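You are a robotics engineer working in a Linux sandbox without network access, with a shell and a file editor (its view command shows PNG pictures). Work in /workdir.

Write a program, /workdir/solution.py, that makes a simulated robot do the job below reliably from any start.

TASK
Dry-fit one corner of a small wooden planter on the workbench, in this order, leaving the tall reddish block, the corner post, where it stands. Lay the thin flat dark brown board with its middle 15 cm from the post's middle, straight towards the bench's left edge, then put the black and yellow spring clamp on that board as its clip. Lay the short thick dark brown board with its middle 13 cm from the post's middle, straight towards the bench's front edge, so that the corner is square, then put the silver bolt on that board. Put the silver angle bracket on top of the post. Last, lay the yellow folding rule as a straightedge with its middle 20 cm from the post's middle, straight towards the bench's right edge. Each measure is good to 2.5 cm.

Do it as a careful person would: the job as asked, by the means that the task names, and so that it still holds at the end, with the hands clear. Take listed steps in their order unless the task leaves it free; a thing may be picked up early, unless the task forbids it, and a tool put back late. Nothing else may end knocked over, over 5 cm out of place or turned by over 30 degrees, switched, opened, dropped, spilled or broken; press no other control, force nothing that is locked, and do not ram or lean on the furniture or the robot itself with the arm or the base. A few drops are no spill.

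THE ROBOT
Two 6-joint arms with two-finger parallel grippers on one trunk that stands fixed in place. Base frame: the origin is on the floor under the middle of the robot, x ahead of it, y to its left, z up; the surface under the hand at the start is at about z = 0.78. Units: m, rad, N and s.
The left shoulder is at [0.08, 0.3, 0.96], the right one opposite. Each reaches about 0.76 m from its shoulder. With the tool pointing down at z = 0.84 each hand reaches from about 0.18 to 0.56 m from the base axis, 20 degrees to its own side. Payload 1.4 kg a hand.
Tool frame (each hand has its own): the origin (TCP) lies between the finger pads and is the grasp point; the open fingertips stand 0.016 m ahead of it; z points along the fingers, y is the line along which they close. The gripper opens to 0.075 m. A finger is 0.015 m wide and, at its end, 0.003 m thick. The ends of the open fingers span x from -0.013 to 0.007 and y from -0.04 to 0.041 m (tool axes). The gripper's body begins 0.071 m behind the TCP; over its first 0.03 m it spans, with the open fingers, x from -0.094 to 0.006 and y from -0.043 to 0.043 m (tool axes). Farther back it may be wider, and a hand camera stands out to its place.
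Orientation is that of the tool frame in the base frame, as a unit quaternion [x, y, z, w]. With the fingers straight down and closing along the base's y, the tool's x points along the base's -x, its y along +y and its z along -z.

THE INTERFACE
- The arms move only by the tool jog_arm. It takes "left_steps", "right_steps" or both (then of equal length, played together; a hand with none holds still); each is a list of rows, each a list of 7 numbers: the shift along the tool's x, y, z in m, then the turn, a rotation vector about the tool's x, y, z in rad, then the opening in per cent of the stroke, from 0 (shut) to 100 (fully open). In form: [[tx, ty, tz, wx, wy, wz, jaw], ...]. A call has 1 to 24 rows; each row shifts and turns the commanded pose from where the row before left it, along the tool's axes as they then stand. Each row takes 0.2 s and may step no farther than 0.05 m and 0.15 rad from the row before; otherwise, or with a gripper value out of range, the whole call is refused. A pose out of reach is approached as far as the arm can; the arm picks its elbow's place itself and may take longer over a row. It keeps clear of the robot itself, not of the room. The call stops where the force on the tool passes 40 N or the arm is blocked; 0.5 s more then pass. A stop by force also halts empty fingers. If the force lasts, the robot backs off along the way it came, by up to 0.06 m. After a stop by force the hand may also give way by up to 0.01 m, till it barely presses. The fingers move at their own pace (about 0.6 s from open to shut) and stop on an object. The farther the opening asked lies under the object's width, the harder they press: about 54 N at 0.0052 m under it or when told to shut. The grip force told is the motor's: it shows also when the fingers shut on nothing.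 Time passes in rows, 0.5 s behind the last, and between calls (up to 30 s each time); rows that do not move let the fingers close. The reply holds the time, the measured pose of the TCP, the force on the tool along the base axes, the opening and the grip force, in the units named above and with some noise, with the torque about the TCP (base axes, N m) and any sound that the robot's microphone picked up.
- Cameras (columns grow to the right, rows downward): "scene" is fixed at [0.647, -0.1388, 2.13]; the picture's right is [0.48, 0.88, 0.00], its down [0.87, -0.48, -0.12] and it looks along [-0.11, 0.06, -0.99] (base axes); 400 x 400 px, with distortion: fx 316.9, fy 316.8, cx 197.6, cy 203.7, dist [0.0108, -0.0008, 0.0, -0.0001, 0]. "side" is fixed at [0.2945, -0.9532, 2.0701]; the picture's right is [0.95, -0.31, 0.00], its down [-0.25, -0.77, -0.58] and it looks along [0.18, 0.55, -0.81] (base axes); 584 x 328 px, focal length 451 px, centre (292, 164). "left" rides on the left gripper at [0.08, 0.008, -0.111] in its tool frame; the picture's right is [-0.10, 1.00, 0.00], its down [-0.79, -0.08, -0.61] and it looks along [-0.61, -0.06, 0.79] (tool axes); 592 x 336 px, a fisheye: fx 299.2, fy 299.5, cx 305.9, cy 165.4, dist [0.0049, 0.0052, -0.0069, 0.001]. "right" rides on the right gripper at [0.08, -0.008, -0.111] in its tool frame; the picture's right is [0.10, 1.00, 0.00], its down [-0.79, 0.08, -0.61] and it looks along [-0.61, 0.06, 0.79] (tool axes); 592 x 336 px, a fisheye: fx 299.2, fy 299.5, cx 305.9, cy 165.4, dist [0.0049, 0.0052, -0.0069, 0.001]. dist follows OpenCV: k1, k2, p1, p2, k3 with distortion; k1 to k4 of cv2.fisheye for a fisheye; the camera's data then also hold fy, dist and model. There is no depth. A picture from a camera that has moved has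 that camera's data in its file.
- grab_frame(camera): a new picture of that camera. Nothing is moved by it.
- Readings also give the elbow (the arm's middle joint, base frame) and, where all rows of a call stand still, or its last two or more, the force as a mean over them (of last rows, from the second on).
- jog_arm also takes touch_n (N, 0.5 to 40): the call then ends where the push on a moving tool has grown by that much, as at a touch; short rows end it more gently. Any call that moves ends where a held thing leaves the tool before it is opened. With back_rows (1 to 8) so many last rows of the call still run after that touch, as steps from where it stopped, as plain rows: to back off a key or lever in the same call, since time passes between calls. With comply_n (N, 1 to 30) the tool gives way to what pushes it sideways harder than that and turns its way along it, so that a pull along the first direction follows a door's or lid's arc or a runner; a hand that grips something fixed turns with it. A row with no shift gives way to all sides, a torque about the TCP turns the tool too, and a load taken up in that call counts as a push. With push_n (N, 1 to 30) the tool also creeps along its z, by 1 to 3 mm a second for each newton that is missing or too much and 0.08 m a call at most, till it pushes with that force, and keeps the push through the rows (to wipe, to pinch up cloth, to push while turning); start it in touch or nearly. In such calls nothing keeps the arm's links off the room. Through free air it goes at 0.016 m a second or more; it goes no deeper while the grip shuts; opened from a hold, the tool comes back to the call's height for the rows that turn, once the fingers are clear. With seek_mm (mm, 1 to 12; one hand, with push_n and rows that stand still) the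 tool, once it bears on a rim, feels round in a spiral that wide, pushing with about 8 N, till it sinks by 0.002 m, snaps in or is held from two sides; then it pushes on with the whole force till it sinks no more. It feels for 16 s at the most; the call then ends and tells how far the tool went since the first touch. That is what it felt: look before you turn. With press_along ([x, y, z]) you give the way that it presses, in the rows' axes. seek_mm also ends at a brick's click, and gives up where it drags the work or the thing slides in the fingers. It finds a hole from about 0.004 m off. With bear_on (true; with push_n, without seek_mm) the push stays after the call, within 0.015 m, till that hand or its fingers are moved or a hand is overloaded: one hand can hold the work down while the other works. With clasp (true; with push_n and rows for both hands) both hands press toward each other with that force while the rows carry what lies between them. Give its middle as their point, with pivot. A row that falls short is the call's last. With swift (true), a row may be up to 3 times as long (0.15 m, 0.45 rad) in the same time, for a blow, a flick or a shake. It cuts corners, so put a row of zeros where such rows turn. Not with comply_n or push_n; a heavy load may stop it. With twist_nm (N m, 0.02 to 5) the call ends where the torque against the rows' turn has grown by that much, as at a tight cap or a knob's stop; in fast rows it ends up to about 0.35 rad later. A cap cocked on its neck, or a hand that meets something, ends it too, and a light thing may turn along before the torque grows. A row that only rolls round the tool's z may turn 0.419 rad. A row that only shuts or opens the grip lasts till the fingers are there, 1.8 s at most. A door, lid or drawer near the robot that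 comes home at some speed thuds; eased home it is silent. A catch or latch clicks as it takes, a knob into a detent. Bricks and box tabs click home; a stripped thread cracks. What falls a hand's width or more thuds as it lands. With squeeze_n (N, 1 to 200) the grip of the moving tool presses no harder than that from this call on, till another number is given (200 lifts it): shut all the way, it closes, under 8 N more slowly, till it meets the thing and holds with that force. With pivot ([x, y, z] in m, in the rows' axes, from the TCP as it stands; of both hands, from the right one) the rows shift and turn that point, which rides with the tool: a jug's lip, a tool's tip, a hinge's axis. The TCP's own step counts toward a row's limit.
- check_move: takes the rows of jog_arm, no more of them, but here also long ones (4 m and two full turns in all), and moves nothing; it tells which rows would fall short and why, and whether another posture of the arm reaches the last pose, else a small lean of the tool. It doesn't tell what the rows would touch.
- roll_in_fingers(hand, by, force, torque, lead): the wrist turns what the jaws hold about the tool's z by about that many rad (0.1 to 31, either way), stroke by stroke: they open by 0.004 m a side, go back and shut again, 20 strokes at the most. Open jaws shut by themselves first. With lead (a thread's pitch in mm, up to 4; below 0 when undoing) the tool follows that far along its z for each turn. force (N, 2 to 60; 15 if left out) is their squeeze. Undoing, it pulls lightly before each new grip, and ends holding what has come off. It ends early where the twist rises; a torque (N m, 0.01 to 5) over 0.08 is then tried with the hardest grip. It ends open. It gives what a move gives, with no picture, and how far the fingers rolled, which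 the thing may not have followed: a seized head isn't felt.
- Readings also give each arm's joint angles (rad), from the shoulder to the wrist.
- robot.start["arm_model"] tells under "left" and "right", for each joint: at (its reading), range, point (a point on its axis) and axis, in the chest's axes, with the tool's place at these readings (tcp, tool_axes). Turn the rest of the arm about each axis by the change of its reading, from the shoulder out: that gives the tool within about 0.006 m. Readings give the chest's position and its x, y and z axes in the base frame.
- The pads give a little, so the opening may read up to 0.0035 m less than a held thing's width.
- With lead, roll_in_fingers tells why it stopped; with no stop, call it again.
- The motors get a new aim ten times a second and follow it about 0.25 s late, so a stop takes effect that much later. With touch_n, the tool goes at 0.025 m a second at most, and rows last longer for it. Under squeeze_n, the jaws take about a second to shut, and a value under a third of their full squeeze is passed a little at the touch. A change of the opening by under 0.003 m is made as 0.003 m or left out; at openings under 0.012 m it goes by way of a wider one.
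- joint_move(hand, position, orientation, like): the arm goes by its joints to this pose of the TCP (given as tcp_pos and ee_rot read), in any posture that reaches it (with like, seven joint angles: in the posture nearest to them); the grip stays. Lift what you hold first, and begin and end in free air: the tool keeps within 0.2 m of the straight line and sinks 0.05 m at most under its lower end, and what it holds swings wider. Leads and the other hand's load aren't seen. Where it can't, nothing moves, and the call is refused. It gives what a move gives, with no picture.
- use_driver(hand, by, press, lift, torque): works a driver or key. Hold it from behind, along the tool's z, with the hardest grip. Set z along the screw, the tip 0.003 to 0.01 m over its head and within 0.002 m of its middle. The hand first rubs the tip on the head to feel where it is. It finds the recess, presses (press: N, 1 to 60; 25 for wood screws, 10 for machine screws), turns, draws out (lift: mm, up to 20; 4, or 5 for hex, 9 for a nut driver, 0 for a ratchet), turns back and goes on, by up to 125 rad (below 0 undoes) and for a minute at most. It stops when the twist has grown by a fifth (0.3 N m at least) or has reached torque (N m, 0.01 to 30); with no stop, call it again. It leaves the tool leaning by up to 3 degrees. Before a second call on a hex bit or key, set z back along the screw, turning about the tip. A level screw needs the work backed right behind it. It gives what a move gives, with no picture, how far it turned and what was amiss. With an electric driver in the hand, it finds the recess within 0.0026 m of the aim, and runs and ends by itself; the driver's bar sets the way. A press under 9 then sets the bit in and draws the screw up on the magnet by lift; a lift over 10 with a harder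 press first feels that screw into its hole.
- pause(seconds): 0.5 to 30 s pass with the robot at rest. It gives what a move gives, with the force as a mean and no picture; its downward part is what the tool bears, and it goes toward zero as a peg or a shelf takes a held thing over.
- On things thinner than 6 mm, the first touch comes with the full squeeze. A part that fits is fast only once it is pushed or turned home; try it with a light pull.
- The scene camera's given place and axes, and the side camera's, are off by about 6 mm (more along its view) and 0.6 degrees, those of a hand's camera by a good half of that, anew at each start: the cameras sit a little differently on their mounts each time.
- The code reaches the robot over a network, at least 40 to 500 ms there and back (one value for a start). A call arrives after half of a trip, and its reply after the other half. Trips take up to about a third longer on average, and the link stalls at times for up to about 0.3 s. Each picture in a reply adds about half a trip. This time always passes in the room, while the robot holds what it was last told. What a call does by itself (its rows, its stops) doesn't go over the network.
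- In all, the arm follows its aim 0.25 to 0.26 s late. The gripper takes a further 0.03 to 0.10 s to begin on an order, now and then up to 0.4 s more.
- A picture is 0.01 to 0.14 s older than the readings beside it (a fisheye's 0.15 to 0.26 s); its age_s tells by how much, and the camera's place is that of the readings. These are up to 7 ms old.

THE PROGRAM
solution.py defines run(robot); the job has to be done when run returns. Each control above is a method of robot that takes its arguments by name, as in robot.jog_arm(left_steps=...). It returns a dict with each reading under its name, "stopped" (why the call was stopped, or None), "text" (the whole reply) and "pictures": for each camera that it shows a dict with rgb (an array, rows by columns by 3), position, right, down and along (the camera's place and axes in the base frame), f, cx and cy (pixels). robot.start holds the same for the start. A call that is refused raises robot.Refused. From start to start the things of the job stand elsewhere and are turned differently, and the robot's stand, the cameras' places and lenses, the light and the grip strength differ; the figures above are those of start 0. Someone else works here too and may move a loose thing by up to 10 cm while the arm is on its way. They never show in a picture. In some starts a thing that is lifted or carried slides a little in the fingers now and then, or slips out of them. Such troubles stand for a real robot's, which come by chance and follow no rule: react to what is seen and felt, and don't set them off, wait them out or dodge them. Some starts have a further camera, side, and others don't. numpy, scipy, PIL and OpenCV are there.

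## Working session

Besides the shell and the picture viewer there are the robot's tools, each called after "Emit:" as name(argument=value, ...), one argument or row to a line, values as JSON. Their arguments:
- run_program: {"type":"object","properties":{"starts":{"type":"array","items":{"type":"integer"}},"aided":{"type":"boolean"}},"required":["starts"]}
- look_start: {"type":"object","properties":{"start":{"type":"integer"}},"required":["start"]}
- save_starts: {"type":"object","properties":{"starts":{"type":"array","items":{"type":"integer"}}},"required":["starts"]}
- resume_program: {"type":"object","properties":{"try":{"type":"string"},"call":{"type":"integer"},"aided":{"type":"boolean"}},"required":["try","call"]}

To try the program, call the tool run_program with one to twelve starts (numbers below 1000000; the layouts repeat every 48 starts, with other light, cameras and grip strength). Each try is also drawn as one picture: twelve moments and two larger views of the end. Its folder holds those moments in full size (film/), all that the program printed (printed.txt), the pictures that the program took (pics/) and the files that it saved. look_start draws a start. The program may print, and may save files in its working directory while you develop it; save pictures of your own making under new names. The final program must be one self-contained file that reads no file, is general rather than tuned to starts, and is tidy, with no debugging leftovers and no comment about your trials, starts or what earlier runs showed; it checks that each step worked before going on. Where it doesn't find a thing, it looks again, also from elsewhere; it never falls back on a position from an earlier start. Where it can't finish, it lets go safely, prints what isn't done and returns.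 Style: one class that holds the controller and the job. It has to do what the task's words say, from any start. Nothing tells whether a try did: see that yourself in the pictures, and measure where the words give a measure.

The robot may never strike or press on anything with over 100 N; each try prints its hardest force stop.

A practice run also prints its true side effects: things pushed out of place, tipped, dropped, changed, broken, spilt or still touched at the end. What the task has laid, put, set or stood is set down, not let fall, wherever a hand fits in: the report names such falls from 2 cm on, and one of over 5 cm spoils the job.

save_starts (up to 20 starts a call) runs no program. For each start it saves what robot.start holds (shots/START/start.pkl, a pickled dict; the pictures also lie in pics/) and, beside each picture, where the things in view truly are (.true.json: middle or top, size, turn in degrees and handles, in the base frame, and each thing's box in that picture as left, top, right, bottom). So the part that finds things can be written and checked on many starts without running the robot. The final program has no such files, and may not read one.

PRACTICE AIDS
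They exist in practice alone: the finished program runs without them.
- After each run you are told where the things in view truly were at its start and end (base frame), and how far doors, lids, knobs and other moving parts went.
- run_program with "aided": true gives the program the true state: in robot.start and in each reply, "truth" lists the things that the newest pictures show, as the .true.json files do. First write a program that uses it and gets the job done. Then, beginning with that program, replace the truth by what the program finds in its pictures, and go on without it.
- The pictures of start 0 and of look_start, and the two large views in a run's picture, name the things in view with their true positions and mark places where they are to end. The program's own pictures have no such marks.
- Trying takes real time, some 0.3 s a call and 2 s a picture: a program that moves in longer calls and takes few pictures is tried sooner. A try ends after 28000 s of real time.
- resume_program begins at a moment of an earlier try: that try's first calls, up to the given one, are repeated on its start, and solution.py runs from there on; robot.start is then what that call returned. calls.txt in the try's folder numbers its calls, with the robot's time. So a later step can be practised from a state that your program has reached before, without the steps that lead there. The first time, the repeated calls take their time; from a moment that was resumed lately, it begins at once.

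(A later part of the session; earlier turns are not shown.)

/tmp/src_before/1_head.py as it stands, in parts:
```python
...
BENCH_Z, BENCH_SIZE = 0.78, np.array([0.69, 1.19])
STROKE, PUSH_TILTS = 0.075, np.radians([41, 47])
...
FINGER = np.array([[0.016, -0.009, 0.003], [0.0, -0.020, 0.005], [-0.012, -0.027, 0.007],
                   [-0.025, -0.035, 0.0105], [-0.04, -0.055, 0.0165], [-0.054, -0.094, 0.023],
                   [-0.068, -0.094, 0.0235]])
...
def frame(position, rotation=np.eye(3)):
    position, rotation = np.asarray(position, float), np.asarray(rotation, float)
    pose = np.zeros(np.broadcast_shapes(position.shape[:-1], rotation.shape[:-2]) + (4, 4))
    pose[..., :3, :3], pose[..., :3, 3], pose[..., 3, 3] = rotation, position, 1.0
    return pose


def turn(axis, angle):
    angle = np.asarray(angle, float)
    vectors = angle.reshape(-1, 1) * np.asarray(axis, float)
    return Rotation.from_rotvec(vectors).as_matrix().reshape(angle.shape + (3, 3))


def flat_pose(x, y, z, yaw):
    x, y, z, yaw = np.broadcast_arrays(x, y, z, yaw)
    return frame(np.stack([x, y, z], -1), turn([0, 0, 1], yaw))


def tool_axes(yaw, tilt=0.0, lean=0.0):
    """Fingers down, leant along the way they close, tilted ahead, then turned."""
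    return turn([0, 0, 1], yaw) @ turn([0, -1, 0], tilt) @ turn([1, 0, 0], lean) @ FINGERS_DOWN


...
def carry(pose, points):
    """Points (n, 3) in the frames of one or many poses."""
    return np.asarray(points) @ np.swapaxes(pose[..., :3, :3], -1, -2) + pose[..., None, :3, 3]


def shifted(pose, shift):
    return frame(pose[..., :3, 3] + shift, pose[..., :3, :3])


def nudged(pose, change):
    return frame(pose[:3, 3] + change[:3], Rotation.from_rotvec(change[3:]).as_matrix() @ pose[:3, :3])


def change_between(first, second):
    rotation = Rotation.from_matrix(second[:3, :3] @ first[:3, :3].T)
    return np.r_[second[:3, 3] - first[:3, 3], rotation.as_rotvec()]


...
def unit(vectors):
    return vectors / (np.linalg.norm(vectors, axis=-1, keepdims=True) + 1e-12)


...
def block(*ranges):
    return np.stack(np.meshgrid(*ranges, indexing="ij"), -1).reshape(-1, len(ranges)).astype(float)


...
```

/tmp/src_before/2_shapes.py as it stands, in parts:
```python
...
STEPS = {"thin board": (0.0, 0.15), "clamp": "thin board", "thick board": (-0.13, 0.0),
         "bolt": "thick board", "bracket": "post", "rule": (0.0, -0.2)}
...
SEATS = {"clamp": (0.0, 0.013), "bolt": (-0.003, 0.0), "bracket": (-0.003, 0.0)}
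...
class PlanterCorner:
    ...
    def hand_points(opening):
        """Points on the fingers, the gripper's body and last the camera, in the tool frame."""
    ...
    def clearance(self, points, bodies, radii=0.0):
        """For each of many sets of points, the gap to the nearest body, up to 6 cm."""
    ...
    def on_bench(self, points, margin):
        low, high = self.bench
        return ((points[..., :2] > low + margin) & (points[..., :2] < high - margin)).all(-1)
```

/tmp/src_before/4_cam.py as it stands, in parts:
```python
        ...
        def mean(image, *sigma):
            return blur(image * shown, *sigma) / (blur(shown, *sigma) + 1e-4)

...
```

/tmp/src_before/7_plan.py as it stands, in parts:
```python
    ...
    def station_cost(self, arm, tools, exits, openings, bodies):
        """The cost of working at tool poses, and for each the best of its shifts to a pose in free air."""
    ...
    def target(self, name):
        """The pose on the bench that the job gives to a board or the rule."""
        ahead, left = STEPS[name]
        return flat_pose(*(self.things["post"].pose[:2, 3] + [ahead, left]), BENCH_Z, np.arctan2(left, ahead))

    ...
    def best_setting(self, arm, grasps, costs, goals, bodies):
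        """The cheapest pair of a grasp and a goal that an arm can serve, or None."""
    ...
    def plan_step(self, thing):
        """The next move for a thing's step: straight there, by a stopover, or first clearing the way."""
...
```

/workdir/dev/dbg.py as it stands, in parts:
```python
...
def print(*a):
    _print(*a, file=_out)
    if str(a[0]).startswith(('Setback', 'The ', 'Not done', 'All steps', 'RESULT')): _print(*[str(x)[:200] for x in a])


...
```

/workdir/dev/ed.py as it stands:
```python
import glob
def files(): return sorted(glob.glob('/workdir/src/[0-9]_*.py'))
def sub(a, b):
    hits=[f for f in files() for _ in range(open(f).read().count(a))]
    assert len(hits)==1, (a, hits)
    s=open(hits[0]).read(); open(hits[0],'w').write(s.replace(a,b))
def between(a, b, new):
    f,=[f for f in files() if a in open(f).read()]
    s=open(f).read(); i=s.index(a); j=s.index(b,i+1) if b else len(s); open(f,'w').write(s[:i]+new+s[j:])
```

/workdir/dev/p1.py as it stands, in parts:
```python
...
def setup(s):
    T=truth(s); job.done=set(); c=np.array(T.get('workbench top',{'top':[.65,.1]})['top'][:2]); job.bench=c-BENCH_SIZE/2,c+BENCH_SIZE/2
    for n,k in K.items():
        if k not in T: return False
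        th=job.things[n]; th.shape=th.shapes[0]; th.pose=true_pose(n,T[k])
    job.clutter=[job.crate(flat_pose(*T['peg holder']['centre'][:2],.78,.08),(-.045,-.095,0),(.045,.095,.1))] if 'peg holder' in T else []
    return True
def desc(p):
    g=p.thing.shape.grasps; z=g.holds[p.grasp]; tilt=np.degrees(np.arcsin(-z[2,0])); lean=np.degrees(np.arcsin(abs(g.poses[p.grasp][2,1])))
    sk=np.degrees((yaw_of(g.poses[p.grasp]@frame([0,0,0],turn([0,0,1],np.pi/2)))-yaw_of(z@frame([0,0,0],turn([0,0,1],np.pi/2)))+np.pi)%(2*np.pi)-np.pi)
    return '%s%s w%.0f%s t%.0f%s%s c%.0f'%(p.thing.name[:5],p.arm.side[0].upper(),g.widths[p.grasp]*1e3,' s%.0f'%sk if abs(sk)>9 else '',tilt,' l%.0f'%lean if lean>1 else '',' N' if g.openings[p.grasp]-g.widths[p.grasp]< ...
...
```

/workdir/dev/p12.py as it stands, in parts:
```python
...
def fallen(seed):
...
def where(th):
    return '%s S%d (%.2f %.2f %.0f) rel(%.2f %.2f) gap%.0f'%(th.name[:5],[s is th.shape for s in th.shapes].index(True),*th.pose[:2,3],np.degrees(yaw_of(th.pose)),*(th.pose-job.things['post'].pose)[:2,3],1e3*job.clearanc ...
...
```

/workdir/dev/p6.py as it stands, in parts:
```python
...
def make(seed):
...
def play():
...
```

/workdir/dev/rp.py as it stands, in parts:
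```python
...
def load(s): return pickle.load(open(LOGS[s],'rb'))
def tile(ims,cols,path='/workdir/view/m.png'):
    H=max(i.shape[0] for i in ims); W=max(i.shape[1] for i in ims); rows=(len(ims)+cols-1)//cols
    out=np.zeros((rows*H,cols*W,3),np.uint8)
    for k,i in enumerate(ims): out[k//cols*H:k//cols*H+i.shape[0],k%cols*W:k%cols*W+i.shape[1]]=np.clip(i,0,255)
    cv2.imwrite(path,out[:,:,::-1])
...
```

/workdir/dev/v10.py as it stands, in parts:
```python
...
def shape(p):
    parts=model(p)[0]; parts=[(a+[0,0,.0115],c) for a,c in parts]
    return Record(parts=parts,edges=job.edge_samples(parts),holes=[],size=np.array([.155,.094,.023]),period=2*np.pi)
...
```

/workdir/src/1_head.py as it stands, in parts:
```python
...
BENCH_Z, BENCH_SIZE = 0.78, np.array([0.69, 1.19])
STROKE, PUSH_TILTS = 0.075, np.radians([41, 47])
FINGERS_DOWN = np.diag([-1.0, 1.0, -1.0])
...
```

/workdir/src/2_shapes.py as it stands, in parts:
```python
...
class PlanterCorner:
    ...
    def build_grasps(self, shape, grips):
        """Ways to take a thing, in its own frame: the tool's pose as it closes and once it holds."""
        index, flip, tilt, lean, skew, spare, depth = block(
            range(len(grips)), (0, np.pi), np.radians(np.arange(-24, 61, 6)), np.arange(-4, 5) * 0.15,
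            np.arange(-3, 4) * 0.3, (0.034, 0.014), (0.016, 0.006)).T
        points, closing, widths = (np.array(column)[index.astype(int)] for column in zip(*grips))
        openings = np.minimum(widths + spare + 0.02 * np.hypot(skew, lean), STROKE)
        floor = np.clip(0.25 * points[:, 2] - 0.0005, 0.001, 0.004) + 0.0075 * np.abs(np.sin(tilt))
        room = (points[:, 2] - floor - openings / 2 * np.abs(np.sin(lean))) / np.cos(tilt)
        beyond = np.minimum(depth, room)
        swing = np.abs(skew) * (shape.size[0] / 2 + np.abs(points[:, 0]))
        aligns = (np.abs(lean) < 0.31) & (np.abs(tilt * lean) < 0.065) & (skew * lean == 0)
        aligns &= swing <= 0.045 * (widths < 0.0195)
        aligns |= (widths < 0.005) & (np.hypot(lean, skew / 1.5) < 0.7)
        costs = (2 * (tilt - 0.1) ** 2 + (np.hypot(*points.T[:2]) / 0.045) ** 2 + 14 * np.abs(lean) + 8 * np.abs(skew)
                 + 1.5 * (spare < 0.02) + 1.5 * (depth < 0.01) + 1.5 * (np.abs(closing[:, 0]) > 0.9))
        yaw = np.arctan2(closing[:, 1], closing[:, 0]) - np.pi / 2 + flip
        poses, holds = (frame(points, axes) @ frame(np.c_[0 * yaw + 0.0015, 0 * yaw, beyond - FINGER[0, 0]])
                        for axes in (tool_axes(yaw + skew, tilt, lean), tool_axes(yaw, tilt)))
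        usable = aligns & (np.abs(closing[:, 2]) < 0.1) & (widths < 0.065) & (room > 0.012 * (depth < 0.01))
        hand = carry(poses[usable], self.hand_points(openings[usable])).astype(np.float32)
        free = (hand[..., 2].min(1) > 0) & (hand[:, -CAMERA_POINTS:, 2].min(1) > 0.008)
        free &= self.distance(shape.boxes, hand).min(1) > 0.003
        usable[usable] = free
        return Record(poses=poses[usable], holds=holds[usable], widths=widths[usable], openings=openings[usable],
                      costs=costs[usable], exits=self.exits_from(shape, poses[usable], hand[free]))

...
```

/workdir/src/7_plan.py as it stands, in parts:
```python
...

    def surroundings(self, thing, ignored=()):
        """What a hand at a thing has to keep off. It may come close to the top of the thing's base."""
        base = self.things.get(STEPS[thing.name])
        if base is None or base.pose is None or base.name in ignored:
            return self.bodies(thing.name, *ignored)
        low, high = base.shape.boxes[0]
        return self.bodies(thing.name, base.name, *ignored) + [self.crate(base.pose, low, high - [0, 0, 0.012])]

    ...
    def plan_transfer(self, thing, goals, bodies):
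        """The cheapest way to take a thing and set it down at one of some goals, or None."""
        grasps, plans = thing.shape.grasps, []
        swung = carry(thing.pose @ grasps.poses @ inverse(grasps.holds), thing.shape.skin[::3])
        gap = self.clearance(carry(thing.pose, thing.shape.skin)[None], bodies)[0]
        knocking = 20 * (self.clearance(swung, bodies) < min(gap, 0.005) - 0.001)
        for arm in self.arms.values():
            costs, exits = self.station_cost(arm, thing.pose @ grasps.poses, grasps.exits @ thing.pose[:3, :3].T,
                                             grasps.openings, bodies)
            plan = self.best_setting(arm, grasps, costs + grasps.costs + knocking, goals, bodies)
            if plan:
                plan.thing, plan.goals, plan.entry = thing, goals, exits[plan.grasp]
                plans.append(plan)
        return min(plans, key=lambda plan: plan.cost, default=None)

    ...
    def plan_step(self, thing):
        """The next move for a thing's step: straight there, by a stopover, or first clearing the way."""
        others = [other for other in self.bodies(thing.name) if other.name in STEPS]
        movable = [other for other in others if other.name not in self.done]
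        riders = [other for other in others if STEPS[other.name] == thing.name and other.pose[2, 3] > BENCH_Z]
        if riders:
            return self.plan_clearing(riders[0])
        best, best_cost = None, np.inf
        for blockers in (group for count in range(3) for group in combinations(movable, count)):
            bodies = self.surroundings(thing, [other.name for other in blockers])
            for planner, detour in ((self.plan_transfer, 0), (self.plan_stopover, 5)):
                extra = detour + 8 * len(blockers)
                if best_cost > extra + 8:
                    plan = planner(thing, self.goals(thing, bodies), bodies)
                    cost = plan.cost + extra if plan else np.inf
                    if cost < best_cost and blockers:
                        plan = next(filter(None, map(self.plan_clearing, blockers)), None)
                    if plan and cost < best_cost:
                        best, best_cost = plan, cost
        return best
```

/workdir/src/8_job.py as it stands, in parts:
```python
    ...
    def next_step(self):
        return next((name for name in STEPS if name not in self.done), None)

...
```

```bash
cd /workdir; cp -r src bak1; PYTHONPATH=dev python - <<'EOF'
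from ed import *
sub('''            costs, exits = self.station_cost(arm, thing.pose @ grasps.poses, grasps.exits @ thing.pose[:3, :3].T,
                                             grasps.openings, bodies)
            plan = self.best_setting(arm, grasps, costs + grasps.costs + knocking, goals, bodies)
''','''            costs, exits = self.grasp_costs(arm, grasps, thing.pose, bodies)
            plan = self.best_setting(arm, grasps, costs + knocking, goals, bodies)
''')
sub('''    def surroundings(self, thing, ignored=()):''','''    def grasp_costs(self, arm, grasps, pose, bodies):
        """The cost of each grasp of a thing at a pose, and the shift from it to free air."""
        exits = grasps.exits @ pose[:3, :3].T
        costs, exits = self.station_cost(arm, pose @ grasps.poses, exits, grasps.openings, bodies)
        return costs + grasps.costs, exits

    def surroundings(self, thing, ignored=()):''')
sub('''                    if plan and cost < best_cost:
                        best, best_cost = plan, cost
        return best
''','''                    if plan and cost < best_cost:
                        best, best_cost = plan, cost
        return best

    def slides(self, thing, bodies):
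        """The harmless ways to slide a thing with a fingertip: the tip's start, its travel and the pose that follows."""
        skin = carry(thing.pose, thing.shape.skin[thing.shape.skin[:, 2] > 0.008]) * [1, 1, 0] + [0, 0, BENCH_Z]
        inertia = (thing.shape.size[:2] ** 2).sum() / 12
        for axes, share in product(turn([0, 0, 1], np.arange(16) * np.pi / 8), (-0.6, 0, 0.6)):
            along, across = ((skin - skin.mean(0)) @ axes[:, :2]).T
            met = np.abs(across - share * np.abs(across).max()) < 0.008
            if not met.any():
                continue
            step, poses = 0.01 * axes[:, 0], [thing.pose]
            contact = skin.mean(0) + axes[:, :2] @ [along[met].min(), across[met].mean()]
            while len(poses) < 10 and abs(change_between(thing.pose, poses[-1])[5]) < 0.7:
                lever = contact + (len(poses) - 1) * step - poses[-1][:3, 3]
                spin = np.cross(lever, step) / (inertia + lever @ lever)
                poses.append(nudged(poses[-1], np.r_[step - np.cross(spin, lever), spin]))
            poses = np.array(poses)
            gaps = self.clearance(carry(poses, thing.shape.skin), bodies)
            free = gaps > np.minimum(gaps[0] + 0.001 * np.arange(len(poses)), 0.02) - 0.003
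            room = np.cumprod(free & self.on_bench(poses[:, :3, 3], 0.04)).sum() - 1
            for count, lead in product({room, min(room, 4)} - {-1, 0, 1, 2}, (2.2, 3.5)):
                yield contact - lead * step, (lead + count - 1) * step, poses[count]

    def plan_nudge(self, thing):
        """A push with the fingertips that takes a thing to where the hands get at it best, or None."""
        bodies, plans = self.bodies(thing.name), []
        axes = tool_axes(*block(np.radians(np.arange(-120, 121, 15)), np.radians([0, 20, 35, 48]), (-0.3, 0, 0.3)).T)
        tips = self.hand_points(NUDGE_OPENING)
        tips = carry(frame([0, 0, 0], axes), tips[tips[:, 2] == FINGER[0, 0]])
        tools = frame(np.c_[-tips[..., :2].mean(1), 0.005 - tips[..., 2].min(1)], axes)
        exits = np.stack([np.tile([0, 0, 0.06], (len(axes), 1)), 0.07 * unit([0, 0, 0.3] - axes[:, :, 2])], 1)
        openings = np.full(len(axes), NUDGE_OPENING)
        for (start, travel, pose), arm in product(self.slides(thing, bodies), self.arms.values()):
            costs, entries = self.station_cost(arm, shifted(tools, start), exits, openings, self.bodies())
            for share in (1, 0.67, 0.33):
                on = np.isfinite(costs)
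                costs[on] = np.maximum(costs[on], self.station_cost(
                    arm, shifted(tools[on], start + share * travel), entries[on, None], openings[on], bodies)[0])
            best = costs.argmin()
            if np.isfinite(costs[best]):
                ease = sum(np.exp(-self.grasp_costs(hand, thing.shape.grasps, pose, bodies)[0] / 8).sum()
                           for hand in self.arms.values())
                cost = costs[best] - 4 * np.log(ease + 0.01) + 20 * (pose[0, 3] - abs(pose[1, 3]))
                plans.append(Record(arm=arm, thing=thing, cost=cost, start=shifted(tools[best], start), travel=travel,
                                    entry=entries[best], goal=pose))
        return min(plans, key=lambda plan: plan.cost, default=None)
''')
sub('''STROKE, PUSH_TILTS = 0.075, np.radians([41, 47])''','''STROKE, NUDGE_OPENING, PUSH_TILTS = 0.075, 0.013, np.radians([41, 47])''')
EOF
cat > dev/p13.py <<'EOF'
from p12 import *
for seed in map(int,sys.argv[1:]):
    th=fallen(seed); line='%d %s'%(seed,where(th)); rng=np.random.default_rng(seed)
    for k in range(5):
        t0=time.time(); p=job.plan_nudge(th)
        if p is None: line+=' NO NUDGE'; break
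        line+=' | %s %.0fcm dir%.0f turn%.0f c%.0f %.0fs'%(p.arm.side[0],np.linalg.norm(p.travel)*100,np.degrees(np.arctan2(p.travel[1],p.travel[0])),np.degrees(change_between(th.pose,p.goal)[5]),p.cost,time.time()-t0)
        for _ in range(50):
            th.pose=nudged(p.goal,np.r_[rng.normal(0,.008,2),0,0,0,rng.normal(0,.4 if th.name in SEATS else .1)])
            if job.clearance(carry(th.pose,th.shape.skin)[None],job.bodies(th.name))[0]>.001: break
        if job.plan_step(th): line+=' OK'; break
    else: line+=' STUCK'
    print(line,flush=True)
EOF
(OMP_NUM_THREADS=1 timeout 560 python dev/p13.py $(grep FAIL /tmp/f0.txt | awk '$1<1000{print $1}') > /tmp/a.txt 2>&1 &
OMP_NUM_THREADS=1 timeout 560 python dev/p13.py $(grep FAIL /tmp/f0.txt | awk '$1>=1000{print $1}') > /tmp/b.txt 2>&1; wait); cat /tmp/a.txt /tmp/b.txt
```

```text
8 brack S1 (0.58 0.04 -112) rel(-0.04 -0.08) gap2 NO NUDGE
9 brack S4 (0.65 -0.02 121) rel(0.10 -0.08) gap25 | r 6cm dir90 turn0 c32 3s | r 6cm dir22 turn24 c32 1s NO NUDGE
36 clamp S0 (0.62 0.16 -101) rel(0.07 0.16) gap8 | l 4cm dir-45 turn-17 c20 1s OK
42 brack S3 (0.67 -0.04 -149) rel(0.10 -0.03) gap19 NO NUDGE
45 rule S1 (0.64 -0.18 -93) rel(-0.04 -0.29) gap60 | r 12cm dir-158 turn1 c-15 8s OK
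57 brack S3 (0.64 -0.03 -39) rel(0.11 0.03) gap23 NO NUDGE
72 brack S4 (0.67 -0.39 79) rel(0.08 -0.35) gap60 | r 10cm dir-135 turn1 c-5 4s OK
82 brack S4 (0.69 0.03 -34) rel(0.07 -0.10) gap10 | r 7cm dir-23 turn23 c34 1s NO NUDGE
88 brack S3 (0.70 -0.11 171) rel(0.11 0.02) gap47 NO NUDGE
90 brack S2 (0.63 -0.00 177) rel(0.09 -0.00) gap16 NO NUDGE
95 thin  S1 (0.71 0.19 78) rel(0.05 0.15) gap16 | l 12cm dir68 turn-36 c19 2s | l 12cm dir90 turn-29 c3 3s OK
112 brack S4 (0.65 -0.04 -101) rel(0.08 -0.01) gap15 NO NUDGE
122 brack S4 (0.64 -0.12 118) rel(0.09 -0.09) gap22 | r 8cm dir68 turn-50 c12 3s OK
136 brack S3 (0.74 0.03 113) rel(0.11 0.02) gap55 NO NUDGE
141 rule S1 (0.66 -0.31 -103) rel(-0.00 -0.22) gap51 | r 12cm dir180 turn5 c-16 7s OK
143 thin  S0 (0.67 0.27 53) rel(-0.00 0.16) gap6 | l 10cm dir180 turn-42 c0 2s OK
155 bolt S0 (0.54 -0.01 -55) rel(-0.06 -0.06) gap8 NO NUDGE
160 brack S3 (0.64 -0.04 -29) rel(0.11 0.02) gap31 NO NUDGE
161 brack S2 (0.72 0.05 14) rel(0.09 0.04) gap12 NO NUDGE
169 brack S2 (0.72 0.05 -110) rel(0.11 0.02) gap52 NO NUDGE
186 brack S2 (0.74 0.06 40) rel(0.10 0.04) gap17 NO NUDGE
197 rule S1 (0.68 -0.19 -74) rel(0.00 -0.29) gap60 | r 12cm dir-158 turn5 c-8 5s OK
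216 brack S4 (0.71 -0.07 -146) rel(0.08 -0.08) gap25 | r 6cm dir45 turn22 c34 1s NO NUDGE
233 brack S0 (0.71 0.02 -129) rel(0.14 0.03) gap60 NO NUDGE
234 brack S3 (0.80 0.02 43) rel(0.14 -0.03) gap57 NO NUDGE
248 brack S1 (0.69 -0.09 -175) rel(0.10 0.04) gap31 NO NUDGE
256 brack S3 (0.70 0.02 -129) rel(0.15 -0.04) gap60 NO NUDGE
257 brack S2 (0.75 -0.10 -95) rel(0.21 -0.01) gap60 NO NUDGE
258 brack S4 (0.72 -0.22 155) rel(0.13 -0.09) gap58 | r 5cm dir22 turn40 c6 2s OK
273 brack S4 (0.69 0.02 131) rel(0.09 -0.03) gap12 NO NUDGE
281 brack S3 (0.70 -0.06 18) rel(0.11 0.07) gap28 NO NUDGE
296 brack S3 (0.65 0.02 -4) rel(0.08 0.03) gap5 NO NUDGE
1000 brack S2 (0.69 -0.02 11) rel(0.08 0.08) gap5 NO NUDGE
1008 brack S0 (0.78 0.12 177) rel(0.14 0.07) gap49 NO NUDGE
1016 brack S1 (0.62 -0.01 -31) rel(0.08 -0.01) gap4 NO NUDGE
1026 brack S4 (0.47 -0.02 -32) rel(-0.06 -0.07) gap8 | r 6cm dir180 turn0 c-4 2s OK
1034 brack S4 (0.73 -0.11 126) rel(0.13 -0.16) gap60 | r 7cm dir-23 turn0 c32 2s | r 7cm dir-68 turn24 c33 1s NO NUDGE
1036 clamp S0 (0.64 0.16 -100) rel(0.09 0.17) gap22 | l 10cm dir-90 turn21 c15 1s OK
1044 clamp S0 (0.72 0.18 116) rel(0.14 0.12) gap25 | l 6cm dir-90 turn12 c32 2s | l 6cm dir-90 turn12 c33 2s NO NUDGE
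1065 brack S4 (0.72 -0.04 -4) rel(0.04 -0.15) gap60 | r 6cm dir90 turn-36 c34 2s | r 6cm dir112 turn-38 c35 1s NO NUDGE
1074 brack S4 (0.79 -0.22 4) rel(0.21 -0.09) gap60 NO NUDGE
1080 brack S0 (0.69 0.01 -73) rel(0.09 -0.04) gap21 NO NUDGE
1090 brack S4 (0.68 -0.11 -4) rel(0.14 -0.02) gap57 | r 6cm dir45 turn41 c17 2s | r 6cm dir45 turn29 c33 2s | r 5cm dir45 turn0 c36 1s NO NUDGE
1096 brack S4 (0.78 -0.00 45) rel(0.22 0.03) gap60 NO NUDGE
1098 brack S0 (0.75 -0.11 -48) rel(0.17 0.01) gap60 NO NUDGE
1105 brack S0 (0.69 -0.08 -54) rel(0.10 -0.04) gap29 NO NUDGE
1138 brack S4 (0.72 0.23 -96) rel(0.17 0.17) gap60 | l 5cm dir22 turn-38 c34 2s | l 5cm dir0 turn-1 c35 2s NO NUDGE
1146 brack S2 (0.68 0.01 -135) rel(0.10 0.03) gap53 NO NUDGE
1153 brack S0 (0.73 -0.03 -72) rel(0.08 -0.05) gap16 NO NUDGE
1160 brack S0 (0.62 -0.06 -29) rel(0.07 -0.06) gap1 NO NUDGE
1161 brack S4 (0.65 -0.03 75) rel(0.10 -0.03) gap33 | r 6cm dir22 turn24 c34 1s NO NUDGE
1164 clamp S0 (0.66 0.16 98) rel(0.09 0.10) gap9 | l 7cm dir-113 turn13 c32 1s | l 7cm dir-113 turn12 c32 1s | l 7cm dir-68 turn-0 c35 1s NO NUDGE
1245 rule S1 (0.73 -0.07 -124) rel(0.05 -0.18) gap60 | r 12cm dir158 turn-36 c3 2s OK
1280 brack S3 (0.74 0.13 10) rel(0.12 0.01) gap45 NO NUDGE
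1288 brack S2 (0.74 0.03 -8) rel(0.10 0.01) gap23 NO NUDGE
```

```bash
cd /workdir; PYTHONPATH=dev python - <<'EOF'
from ed import *
sub('''        aligns &= swing <= 0.045 * (widths < 0.0195)
''','''        aligns &= swing <= 0.045 * (widths < 0.045)
''')
sub('''                 + 1.5 * (spare < 0.02) + 1.5 * (depth < 0.01) + 1.5 * (np.abs(closing[:, 0]) > 0.9))
''','''                 + 1.5 * (spare < 0.02) + 1.5 * (depth < 0.01) + 1.5 * (np.abs(closing[:, 0]) > 0.9)
                 + 40 * np.abs(skew) * (widths > 0.0195))
''')
sub('''        axes = tool_axes(*block(np.radians(np.arange(-120, 121, 15)), np.radians([0, 20, 35, 48]), (-0.3, 0, 0.3)).T)
''','''        yaw, tilt, roll = np.radians(block(np.arange(-75, 76, 15), (10, 30, 45, 57, 68), np.arange(-120, 121, 30))).T
        axes = tool_axes(yaw, tilt) @ turn([0, 0, 1], roll)
''')
sub('''        tools = frame(np.c_[-tips[..., :2].mean(1), 0.005 - tips[..., 2].min(1)], axes)
''','''        tools = frame(np.c_[-tips[..., :2].mean(1), 0.005 - tips[..., 2].min(1)], axes)
        tools = tools[carry(tools, self.hand_points(NUDGE_OPENING))[..., 2].min(1) > 0.003]
        axes = tools[:, :3, :3]
''')
sub('''                cost = costs[best] - 4 * np.log(ease + 0.01) + 20 * (pose[0, 3] - abs(pose[1, 3]))
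''','''                cost = costs[best] - 4 * np.log(ease + 1e-4) + 60 * (pose[0, 3] - abs(pose[1, 3]))
''')
EOF
sed -i 's/    for k in range(5):/    if job.plan_step(th): print(line,"GRASP"); continue\n    for k in range(5):/' dev/p13.py
(OMP_NUM_THREADS=1 timeout 560 python dev/p13.py $(grep FAIL /tmp/f0.txt | awk '$1<1000{print $1}') > /tmp/a.txt 2>&1 &
OMP_NUM_THREADS=1 timeout 560 python dev/p13.py $(grep FAIL /tmp/f0.txt | awk '$1>=1000{print $1}') > /tmp/b.txt 2>&1; wait); cat /tmp/a.txt /tmp/b.txt | cut -c1-200
```

```text
8 brack S1 (0.58 0.04 -112) rel(-0.04 -0.08) gap2 | r 6cm dir180 turn44 c15 4s OK
9 brack S4 (0.65 -0.02 121) rel(0.10 -0.08) gap25 | r 12cm dir90 turn1 c73 4s NO NUDGE
36 clamp S0 (0.62 0.16 -101) rel(0.07 0.16) gap8 | l 7cm dir-68 turn-0 c77 2s NO NUDGE
42 brack S3 (0.67 -0.04 -149) rel(0.10 -0.03) gap19 NO NUDGE
45 rule S1 (0.64 -0.18 -93) rel(-0.04 -0.29) gap60 GRASP
57 brack S3 (0.64 -0.03 -39) rel(0.11 0.03) gap23 NO NUDGE
72 brack S4 (0.67 -0.39 79) rel(0.08 -0.35) gap60 | r 10cm dir-135 turn1 c0 7s OK
82 brack S4 (0.69 0.03 -34) rel(0.07 -0.10) gap10 | r 6cm dir45 turn1 c78 2s | r 6cm dir0 turn24 c81 2s NO NUDGE
88 brack S3 (0.70 -0.11 171) rel(0.11 0.02) gap47 NO NUDGE
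90 brack S2 (0.63 -0.00 177) rel(0.09 -0.00) gap16 | r 5cm dir45 turn22 c44 3s OK
95 thin  S1 (0.71 0.19 78) rel(0.05 0.15) gap16 | l 12cm dir68 turn-36 c33 2s OK
112 brack S4 (0.65 -0.04 -101) rel(0.08 -0.01) gap15 NO NUDGE
122 brack S4 (0.64 -0.12 118) rel(0.09 -0.09) gap22 | r 8cm dir68 turn-50 c34 4s OK
136 brack S3 (0.74 0.03 113) rel(0.11 0.02) gap55 NO NUDGE
141 rule S1 (0.66 -0.31 -103) rel(-0.00 -0.22) gap51 GRASP
143 thin  S0 (0.67 0.27 53) rel(-0.00 0.16) gap6 | l 7cm dir158 turn-23 c14 2s OK
155 bolt S0 (0.54 -0.01 -55) rel(-0.06 -0.06) gap8 NO NUDGE
160 brack S3 (0.64 -0.04 -29) rel(0.11 0.02) gap31 | r 5cm dir112 turn-41 c53 3s OK
161 brack S2 (0.72 0.05 14) rel(0.09 0.04) gap12 NO NUDGE
169 brack S2 (0.72 0.05 -110) rel(0.11 0.02) gap52 NO NUDGE
186 brack S2 (0.74 0.06 40) rel(0.10 0.04) gap17 NO NUDGE
197 rule S1 (0.68 -0.19 -74) rel(0.00 -0.29) gap60 | r 12cm dir-158 turn5 c8 10s OK
216 brack S4 (0.71 -0.07 -146) rel(0.08 -0.08) gap25 GRASP
233 brack S0 (0.71 0.02 -129) rel(0.14 0.03) gap60 NO NUDGE
234 brack S3 (0.80 0.02 43) rel(0.14 -0.03) gap57 NO NUDGE
248 brack S1 (0.69 -0.09 -175) rel(0.10 0.04) gap31 NO NUDGE
256 brack S3 (0.70 0.02 -129) rel(0.15 -0.04) gap60 | r 6cm dir0 turn0 c90 2s | r 6cm dir68 turn5 c81 2s NO NUDGE
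257 brack S2 (0.75 -0.10 -95) rel(0.21 -0.01) gap60 | r 6cm dir112 turn16 c79 2s NO NUDGE
258 brack S4 (0.72 -0.22 155) rel(0.13 -0.09) gap58 GRASP
273 brack S4 (0.69 0.02 131) rel(0.09 -0.03) gap12 | r 4cm dir90 turn-0 c78 2s NO NUDGE
281 brack S3 (0.70 -0.06 18) rel(0.11 0.07) gap28 NO NUDGE
296 brack S3 (0.65 0.02 -4) rel(0.08 0.03) gap5 NO NUDGE
1000 brack S2 (0.69 -0.02 11) rel(0.08 0.08) gap5 NO NUDGE
1008 brack S0 (0.78 0.12 177) rel(0.14 0.07) gap49 NO NUDGE
1016 brack S1 (0.62 -0.01 -31) rel(0.08 -0.01) gap4 NO NUDGE
1026 brack S4 (0.47 -0.02 -32) rel(-0.06 -0.07) gap8 GRASP
1034 brack S4 (0.73 -0.11 126) rel(0.13 -0.16) gap60 | r 8cm dir68 turn40 c48 4s OK
1036 clamp S0 (0.64 0.16 -100) rel(0.09 0.17) gap22 | l 7cm dir-68 turn-0 c36 2s | l 4cm dir0 turn16 c37 2s OK
1044 clamp S0 (0.72 0.18 116) rel(0.14 0.12) gap25 | l 8cm dir180 turn27 c37 3s OK
1065 brack S4 (0.72 -0.04 -4) rel(0.04 -0.15) gap60 | r 8cm dir112 turn43 c42 5s | r 8cm dir158 turn-41 c40 5s OK
1074 brack S4 (0.79 -0.22 4) rel(0.21 -0.09) gap60 | r 6cm dir90 turn37 c74 2s | r 6cm dir90 turn1 c77 2s NO NUDGE
1080 brack S0 (0.69 0.01 -73) rel(0.09 -0.04) gap21 NO NUDGE
1090 brack S4 (0.68 -0.11 -4) rel(0.14 -0.02) gap57 | r 6cm dir0 turn25 c50 3s | r 5cm dir90 turn37 c42 3s OK
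1096 brack S4 (0.78 -0.00 45) rel(0.22 0.03) gap60 NO NUDGE
1098 brack S0 (0.75 -0.11 -48) rel(0.17 0.01) gap60 NO NUDGE
1105 brack S0 (0.69 -0.08 -54) rel(0.10 -0.04) gap29 | r 5cm dir68 turn-46 c83 2s NO NUDGE
1138 brack S4 (0.72 0.23 -96) rel(0.17 0.17) gap60 | l 5cm dir45 turn-38 c71 3s | l 8cm dir68 turn42 c69 3s | l 6cm dir90 turn18 c68 2s | l 5cm dir90 turn-29 c68 2s NO NUDGE
1146 brack S2 (0.68 0.01 -135) rel(0.10 0.03) gap53 NO NUDGE
1153 brack S0 (0.73 -0.03 -72) rel(0.08 -0.05) gap16 NO NUDGE
1160 brack S0 (0.62 -0.06 -29) rel(0.07 -0.06) gap1 | r 10cm dir22 turn-45 c45 2s OK
1161 brack S4 (0.65 -0.03 75) rel(0.10 -0.03) gap33 | r 6cm dir90 turn22 c77 2s | r 5cm dir90 turn-22 c80 2s NO NUDGE
1164 clamp S0 (0.66 0.16 98) rel(0.09 0.10) gap9 | l 7cm dir-113 turn13 c72 1s | l 6cm dir-135 turn15 c73 1s | l 5cm dir-45 turn-13 c79 1s | r 5cm dir45 turn13 c76 2s | l 7cm dir-68 turn0 c77 1s STUCK
1245 rule S1 (0.73 -0.07 -124) rel(0.05 -0.18) gap60 GRASP
1280 brack S3 (0.74 0.13 10) rel(0.12 0.01) gap45 NO NUDGE
1288 brack S2 (0.74 0.03 -8) rel(0.10 0.01) gap23 NO NUDGE
```

```bash
cd /workdir; cat > dev/fall.py <<'EOF'
import pickle,glob,numpy as np
for f in ['013_start24','013_start9','015_start25','017_start20','017_start21','018_start32','019_start110','022_start192','022_start212']:
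    try: st,calls=pickle.load(open(f'/workdir/runs/{f}/log.pkl','rb'))
    except Exception as e: print(f,e); continue
    T={t['name']:t for t in st['truth']}
    for i,(n,k,o) in enumerate(calls):
        if o.get('stopped') and 'left the tool' in o['stopped']:
            side='right' if '(right' in o['stopped'] else 'left'; p=np.array(o[side+'_tcp_pos'])
            tr=next(c[2]['truth'] for c in calls[i+1:] if c[0]=='grab_frame')
            moved=[(t['name'],np.round(np.array(t['centre'])-p,3).tolist()) for t in tr if t['name'] in('angle bracket','bolt','folding rule','spring clamp') and np.linalg.norm((np.array(t['centre'])-p)[:2])<.22]
            print(f,i,'tcp',p.round(3),'prev',np.round(calls[i-1][2][side+'_tcp_pos'],3),'post',np.round(T['cherry block']['centre'][:2],3),moved)
EOF
python dev/fall.py
```

```text
013_start24 136 tcp [ 0.589 -0.215  0.889] prev [ 0.654 -0.265  0.837] post [0.563 0.033] [('bolt', [0.01, -0.009, -0.102]), ('angle bracket', [-0.036, 0.042, -0.079]), ('folding rule', [-0.121, -0.025, -0.092])]
013_start9 158 tcp [ 0.594 -0.155  0.862] prev [ 0.666 -0.282  0.82 ] post [0.576 0.06 ] [('bolt', [0.052, -0.029, -0.077]), ('angle bracket', [0.121, 0.059, -0.052])]
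015_start25 119 tcp [ 0.625 -0.116  0.869] prev [ 0.664 -0.195  0.834] post [0.619 0.125] [('bolt', [0.018, -0.032, -0.083]), ('angle bracket', [-0.052, 0.05, -0.059])]
017_start20 158 tcp [ 0.557 -0.17   0.864] prev [ 0.553 -0.171  0.855] post [ 0.516 -0.028] [('angle bracket', [0.016, 0.037, -0.054])]
017_start21 164 tcp [ 0.572 -0.122  0.854] prev [ 0.57  -0.121  0.815] post [0.597 0.051] [('bolt', [-0.106, 0.173, -0.025]), ('angle bracket', [0.013, 0.009, -0.044])]
018_start32 182 tcp [ 0.584 -0.204  0.849] prev [ 0.58  -0.203  0.811] post [0.613 0.031] [('angle bracket', [0.02, -0.001, -0.039])]
018_start32 224 tcp [ 0.367 -0.298  0.838] prev [ 0.362 -0.302  0.798] post [0.613 0.031] [('folding rule', [-0.002, -0.003, -0.04])]
019_start110 90 tcp [0.52  0.239 0.825] prev [0.518 0.239 0.788] post [ 0.658 -0.095] [('spring clamp', [0.01, -0.022, -0.033])]
022_start192 167 tcp [ 0.465 -0.38   0.84 ] prev [ 0.462 -0.399  0.835] post [0.643 0.021] [('folding rule', [-0.002, -0.021, -0.043])]
022_start212 183 tcp [ 0.556 -0.138  0.968] prev [ 0.551 -0.17   0.854] post [ 0.516 -0.028] [('bolt', [-0.179, 0.107, -0.139]), ('angle bracket', [0.138, 0.096, -0.186])]
```

```bash
cd /workdir; cat > dev/p14.py <<'EOF'
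import p6
from p6 import *
from p12 import where
def rescue(th,line):
    rng=np.random.default_rng(0)
    for k in range(5):
        if job.plan_step(th): return line+' OK '+desc(job.plan_step(th))
        t0=time.time(); p=job.plan_nudge(th)
        if p is None: return line+' NO NUDGE'
        line+=' | %s %.0fcm dir%.0f turn%.0f c%.0f %.0fs'%(p.arm.side[0],np.linalg.norm(p.travel)*100,np.degrees(np.arctan2(p.travel[1],p.travel[0])),np.degrees(change_between(th.pose,p.goal)[5]),p.cost,time.time()-t0)
        th.pose=p.goal
    return line+' STUCK'
for seed in map(int,sys.argv[1:]):
    make(seed); r=play()
    if 'FAIL' not in r: print(seed,'plays',r[-60:]); continue
    th=job.things[job.next_step()]; print(rescue(th,'%d %s'%(seed,where(th))),flush=True)
setup(20)
for n in list(STEPS)[:4]:
    job.things[n].pose=job.target(n) if n not in SEATS else shifted(job.things[STEPS[n]].pose,[0,0,job.things[STEPS[n]].shape.size[2]])@flat_pose(0,0,0,np.pi/2*(n=='clamp')); job.done.add(n)
th=job.things['bracket']; th.shape=th.shapes[4]; th.pose=flat_pose(.694,-.042,.78,np.radians(-56)); print(rescue(th,where(th)))
EOF
OMP_NUM_THREADS=1 timeout 560 python dev/p14.py 1064 1072 1101 2021 2138 1115 1114 1117 2024
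```

```text
1064 brack S0 (0.74 -0.07 -145) rel(0.18 -0.13) gap60 | r 12cm dir-113 turn-1 c31 2s OK brackR w40 t54 c6
1072 brack S0 (0.72 -0.15 -112) rel(0.12 0.00) gap53 NO NUDGE
1101 brack S0 (0.63 -0.12 -47) rel(0.10 -0.00) gap21 NO NUDGE
2021 brack S0 (0.62 -0.13 -4) rel(0.09 -0.02) gap22 | r 6cm dir68 turn-36 c74 2s | r 6cm dir68 turn-50 c46 3s OK brackR w3 s59 t54 l5 c20
2138 brack S0 (0.64 -0.14 -24) rel(0.09 -0.05) gap15 | r 11cm dir22 turn-46 c36 2s OK brackR w3 s17 t54 c8
1115 brack S0 (0.75 -0.22 -179) rel(0.04 -0.24) gap60 | r 10cm dir-135 turn-44 c14 3s OK brackR w3 t60 c11
1114 bolt S0 (0.72 -0.16 -78) rel(0.13 -0.14) gap26 | r 7cm dir-158 turn47 c32 2s OK boltR w10 s17 t48 c7
1117 plays R w10 s17 t42 c14 | brackL w40 t54 c4 | ruleR w17 t12 l8 c10
2024 thin  S0 (0.42 0.15 -90) rel(-0.30 0.11) gap52 | r 12cm dir90 turn0 c-14 80s | r 12cm dir90 turn0 c-20 62s | l 12cm dir90 turn0 c-25 42s | l 12cm dir68 turn26 c-30 28s | l 12cm dir90 turn-3 c-34 21s STUCK
brack S4 (0.69 -0.04 -56) rel(0.18 -0.01) gap60 | r 6cm dir68 turn24 c80 3s | r 7cm dir90 turn40 c61 3s OK brackL w40 s-17 t48 c26
```

```bash
cd /workdir; cat src/4_cam.py | sed -n 1,125p; grep -n -B14 -A12 "doesn't slide" runs/022_start212/log.txt | cut -c1-170
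```

```text
    # ------------------------------------------------------------------ cameras

    @staticmethod
    def given_pose(picture):
        left, _, right = np.linalg.svd(np.c_[picture["right"], picture["down"], picture["along"]])
        return frame(picture["position"], left @ right)

    @staticmethod
    def make_view(picture, pose):
        """A picture with its camera's pose and lens, and a mask of the pixels that can be used."""
        return Record(pose=pose, rgb=picture["rgb"].astype(np.float32), fisheye=picture.get("model") == "fisheye",
                      focal=np.float32([picture["f"], picture.get("fy", picture["f"])]),
                      centre=np.float32([picture["cx"], picture["cy"]]),
                      bend=np.float32(picture.get("dist", np.zeros(4))),
                      seen=np.pad(np.ones(np.subtract(picture["rgb"].shape[:2], 4), np.float32), 2))

    @staticmethod
    def project(view, points):
        """The pixels at which a view shows some points."""
        pose, k = view.pose.astype(np.float32), view.bend
        local = (np.asarray(points, np.float32) - pose[:3, 3]) @ pose[:3, :3]
        radius = np.hypot(local[..., 0], local[..., 1]) + np.float32(1e-9)
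        if view.fisheye:
            angle = np.arctan2(radius, local[..., 2])
            square = np.minimum(angle * angle, 2)
            scale = angle * (1 + square * (k[0] + square * (k[1] + square * (k[2] + square * k[3])))) / radius
        else:
            square = np.minimum((radius / local[..., 2]) ** 2, 2)
            scale = (1 + square * (k[0] + square * k[1])) / local[..., 2]
        return local[..., :2] * scale[..., None] * view.focal + view.centre

    def blot(self, mask, view, points, margin, whole=True):
        """Clear the picture of a convex body from a mask, or only a band along its outline."""
        middles = (points[:, None] + points[None]).reshape(-1, 3) / 2 if view.fisheye else points
        ahead = middles[unit(middles - view.pose[:3, 3]) @ view.pose[:3, 2] > 0.05]
        if len(ahead) > 2:
            outline = cv2.convexHull(np.int32(np.round(self.project(view, ahead))))
            cv2.polylines(mask, [outline], True, 0, 2 * margin + 1)
            if whole:
                cv2.fillConvexPoly(mask, outline, 0)

    @staticmethod
    def finger_corners(sign, opening):
        """The corners of one finger's sections in the tool frame."""
        return np.array([block((rear, FINGER_FRONT), sign * (opening / 2 + np.array([0, thick])), (z,))
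                         for z, rear, thick in FINGER])

    def hide_hand(self, view, arm):
        """Mask a hand, and the lens's dark rim, in the view of its own camera."""
        tool, opening = view.pose @ inverse(self.camera_seat(arm)), self.grip_width(arm)
        for sign in (-1, 1):
            sections = self.finger_corners(sign, opening)
            for near, far in zip(sections, sections[1:]):
                self.blot(view.seen, view, carry(tool, np.vstack([near, far])), 3)
        reach = opening / 2 + 0.024
        self.blot(view.seen, view, carry(tool, block((-0.09, 0.007), (-reach, 0, reach), (-0.063, -0.1))), 3)
        rows, columns = np.indices(view.seen.shape)
        view.seen[np.hypot(columns - view.centre[0], rows - view.centre[1]) > 1.02 * view.focal[0]] = 0

    def hide_arm(self, view, arm):
        """Mask an arm in the overhead view."""
        centres, radii = self.arm_spheres(arm, self.posture(arm), STROKE)
        sizes = (radii + 0.015) * view.focal[0] / np.linalg.norm(centres - view.pose[:3, 3], axis=1)
        for pixel, size in zip(self.project(view, centres), sizes):
            cv2.circle(view.seen, (int(pixel[0]), int(pixel[1])), int(size) + 1, 0, -1)

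    def camera_seat(self, arm, calibration=None):
        calibration = self.calibration if calibration is None else calibration
        return nudged(arm.camera, calibration[SEAT[arm.side]])

    def find_seat(self, arm, picture):
        """Find how the camera sits on the hand from the outline of the open fingers."""
        view = self.make_view(picture, self.camera_seat(arm))
        z = np.linspace(0.015, -0.05, 40)
        rear, thick = (np.interp(-z, -FINGER[:, 0], FINGER[:, column]) for column in (1, 2))
        half, lines = self.grip_width(arm) / 2, []
        for sign in (-1, 1):
            outer = np.c_[0 * z + FINGER_FRONT, sign * (half + thick), z]
            tip = np.linspace(outer[0], [rear[0], sign * half, z[0]], 8) + [0, 0, 0.001]
            inner = np.c_[rear, 0 * z + sign * half, z][:24]
            lines += [(outer, [0, sign * 6e-4, 0]), (tip, [0, 0, 9e-4]), (inner, [0, -sign * 6e-4, 0])]
        points = np.vstack([line for line, _ in lines])
        outward = np.vstack([np.tile(way, (len(line), 1)) for line, way in lines])
        warmth = blur(np.log(view.rgb + 8) @ np.float32([1.5, 0, -1]), 1.0)
        best = np.zeros(3)
        for step, count in ((0.0012, 9), (0.0004, 4)):
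            shifts = best + block(*[np.arange(-count, count + 1) * step] * 3)
            outside, inside = (sample(warmth, self.project(view, points + way * outward - shifts[:, None]))
                               for way in (2, -2))
            score = np.tanh((outside - inside) / 0.3).mean(1)
            best = shifts[score.argmax()]
        if score.max() > 0.4:
            slope = np.eye(len(SPREAD))[SEAT[arm.side]][:3]
            gain = self.doubt @ slope.T @ np.linalg.inv(slope @ self.doubt @ slope.T + np.eye(3) * 0.0009 ** 2)
            self.calibration += gain @ best
            self.doubt -= gain @ slope @ self.doubt

    # ------------------------------------------------------------------ calibration

    @staticmethod
    def as_mapped(pose, error):
        """A camera's pose in a map that is shifted, turned and scaled by this error."""
        middle, rotation = np.array([0.55, 0.0, BENCH_Z]), turn([0, 0, 1], error[2])
        position = middle + (1 + error[3]) * rotation @ (pose[:3, 3] - middle) + [error[0], error[1], 0]
        return frame(position, rotation @ pose[:3, :3])

    def camera_pose(self, arm, calibration):
        """Where in the map a hand's camera is under some calibration."""
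        tool = self.chain(arm, self.read_joints(arm) + self.joint_error(arm, calibration))[0]
        return self.as_mapped(tool @ self.camera_seat(arm, calibration), calibration[:4])

    def camera_slope(self, arm):
        """How a hand camera's pose changes with the calibration."""
        pose = self.camera_pose(arm, self.calibration)
        return np.array([change_between(pose, self.camera_pose(arm, self.calibration + 1e-5 * step))
                         for step in np.eye(len(SPREAD))]).T / 1e-5

    def bench_texture(self, view, window):
        """The bare bench as a view shows it, on a window of the map's cells, and where it shows."""
        bare, cells = view.seen.copy(), self.cells[window]
        for thing in self.bodies():
            for box in thing.shape.boxes:
                self.blot(bare, view, carry(thing.pose, block(*(box + [[-0.006], [0.006]]).T)), 2)
        pixels = self.project(view, cells)
        grey = np.log(view.rgb @ np.float32([0.3, 0.5, 0.2]) + 8)
41-[45 151s]       glide [3.  0.9 2.3] F [ 1. -0. -1.] w50.0
42-[48 155s]    look left reg [-1.6 -0.1  1. ] h195
43-[48 155s]    inspect clamp 1 0.66/0.96 (4 -1 1d)
44-[48 155s]    adopt clamp 0.66/0.96 (4 -1 1d)
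45-[51 161s]    track clamp change 0.643 score 0.40/1.00
46-[51 161s]    rival clamp 0.42 (-1 0 2d)
47-[51 161s] survey thin *(0 -2 0d) post*(6 -9 1d) thick*(1 -1 0d) rule*(0 2 0d) clamp*(4 -1 1d) brack*(-1 -0 1d) bolt*(-1 -0 3d)
48-[54 172s]    look left reg [ 4.3 -4.5  5.2] h103
49-[55 174s]       glide [ 1.8 -0.1  2.9] F [ 4. -4. -1.] w75.0
50-[56 176s]       glide [-1.3  1.6 -2.1] F [-1.  2.  1.] w75.0
51-[57 179s]       feel  [-0.6 -0.9  0.1] F [-2.  3.  4.] w75.0
52-[58 181s]       feel  [-1.8 -1.4  1. ] F [-5.  2.  4.] w74.9
53-[59 183s]       feel  [-9.  -2.4  0.8] F [-10.   2.  11.] w74.8
54-[60 186s]       feel  [-30.3  -3.5   0.7] F [-20.   5.  29.] w74.5
55:Setback: the thin board doesn't slide
56-[62 190s]       glide [ 6.1 14.3  6.4] F [ 5. -2. -2.] w75.0
57-[63 192s]       glide [1.8 0.4 0.2] F [-3.  1.  1.] w75.0
58-[66 196s]    adopt thin board 0.78/1.00 (-0 -2 0d)
59-[66 196s] survey thin *(-0 -2 0d) post*(6 -9 1d) thick*(1 -1 0d) rule*(0 2 0d) clamp*(4 -1 1d) brack*(-1 -0 1d) bolt*(-1 -0 3d)
60-[66 196s] PICK thin board left w60 open75 tilt18 slant0 cost2.3 at [0.435 0.148 0.799] entry [0.    0.    0.035]
61-[70 209s]    look left reg [ 3.4 -3.9  0.2] h138
62-[70 209s]    fit thin board 0.63/0.73 was (-0 -2 0d) now (-0 2 0d)
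63-[70 209s]    reconciled (-0 -1 0d) tool [-0. -0.  0.]
64-[71 211s]       glide [ 2.1 -0.8  1.4] F [ 5. -1. -2.] w75.0
65-[72 214s]       feel  [-3.1  1.7 -0.3] F [-1.  0.  4.] w75.0
66-[73 215s]       feel  [-0.9 -0.7  0.4] F [-2.  2.  1.] w75.0
67-[74 217s]       fingers 0 -> 59.5 N 51.1 F [-4.  2.  0.]
```

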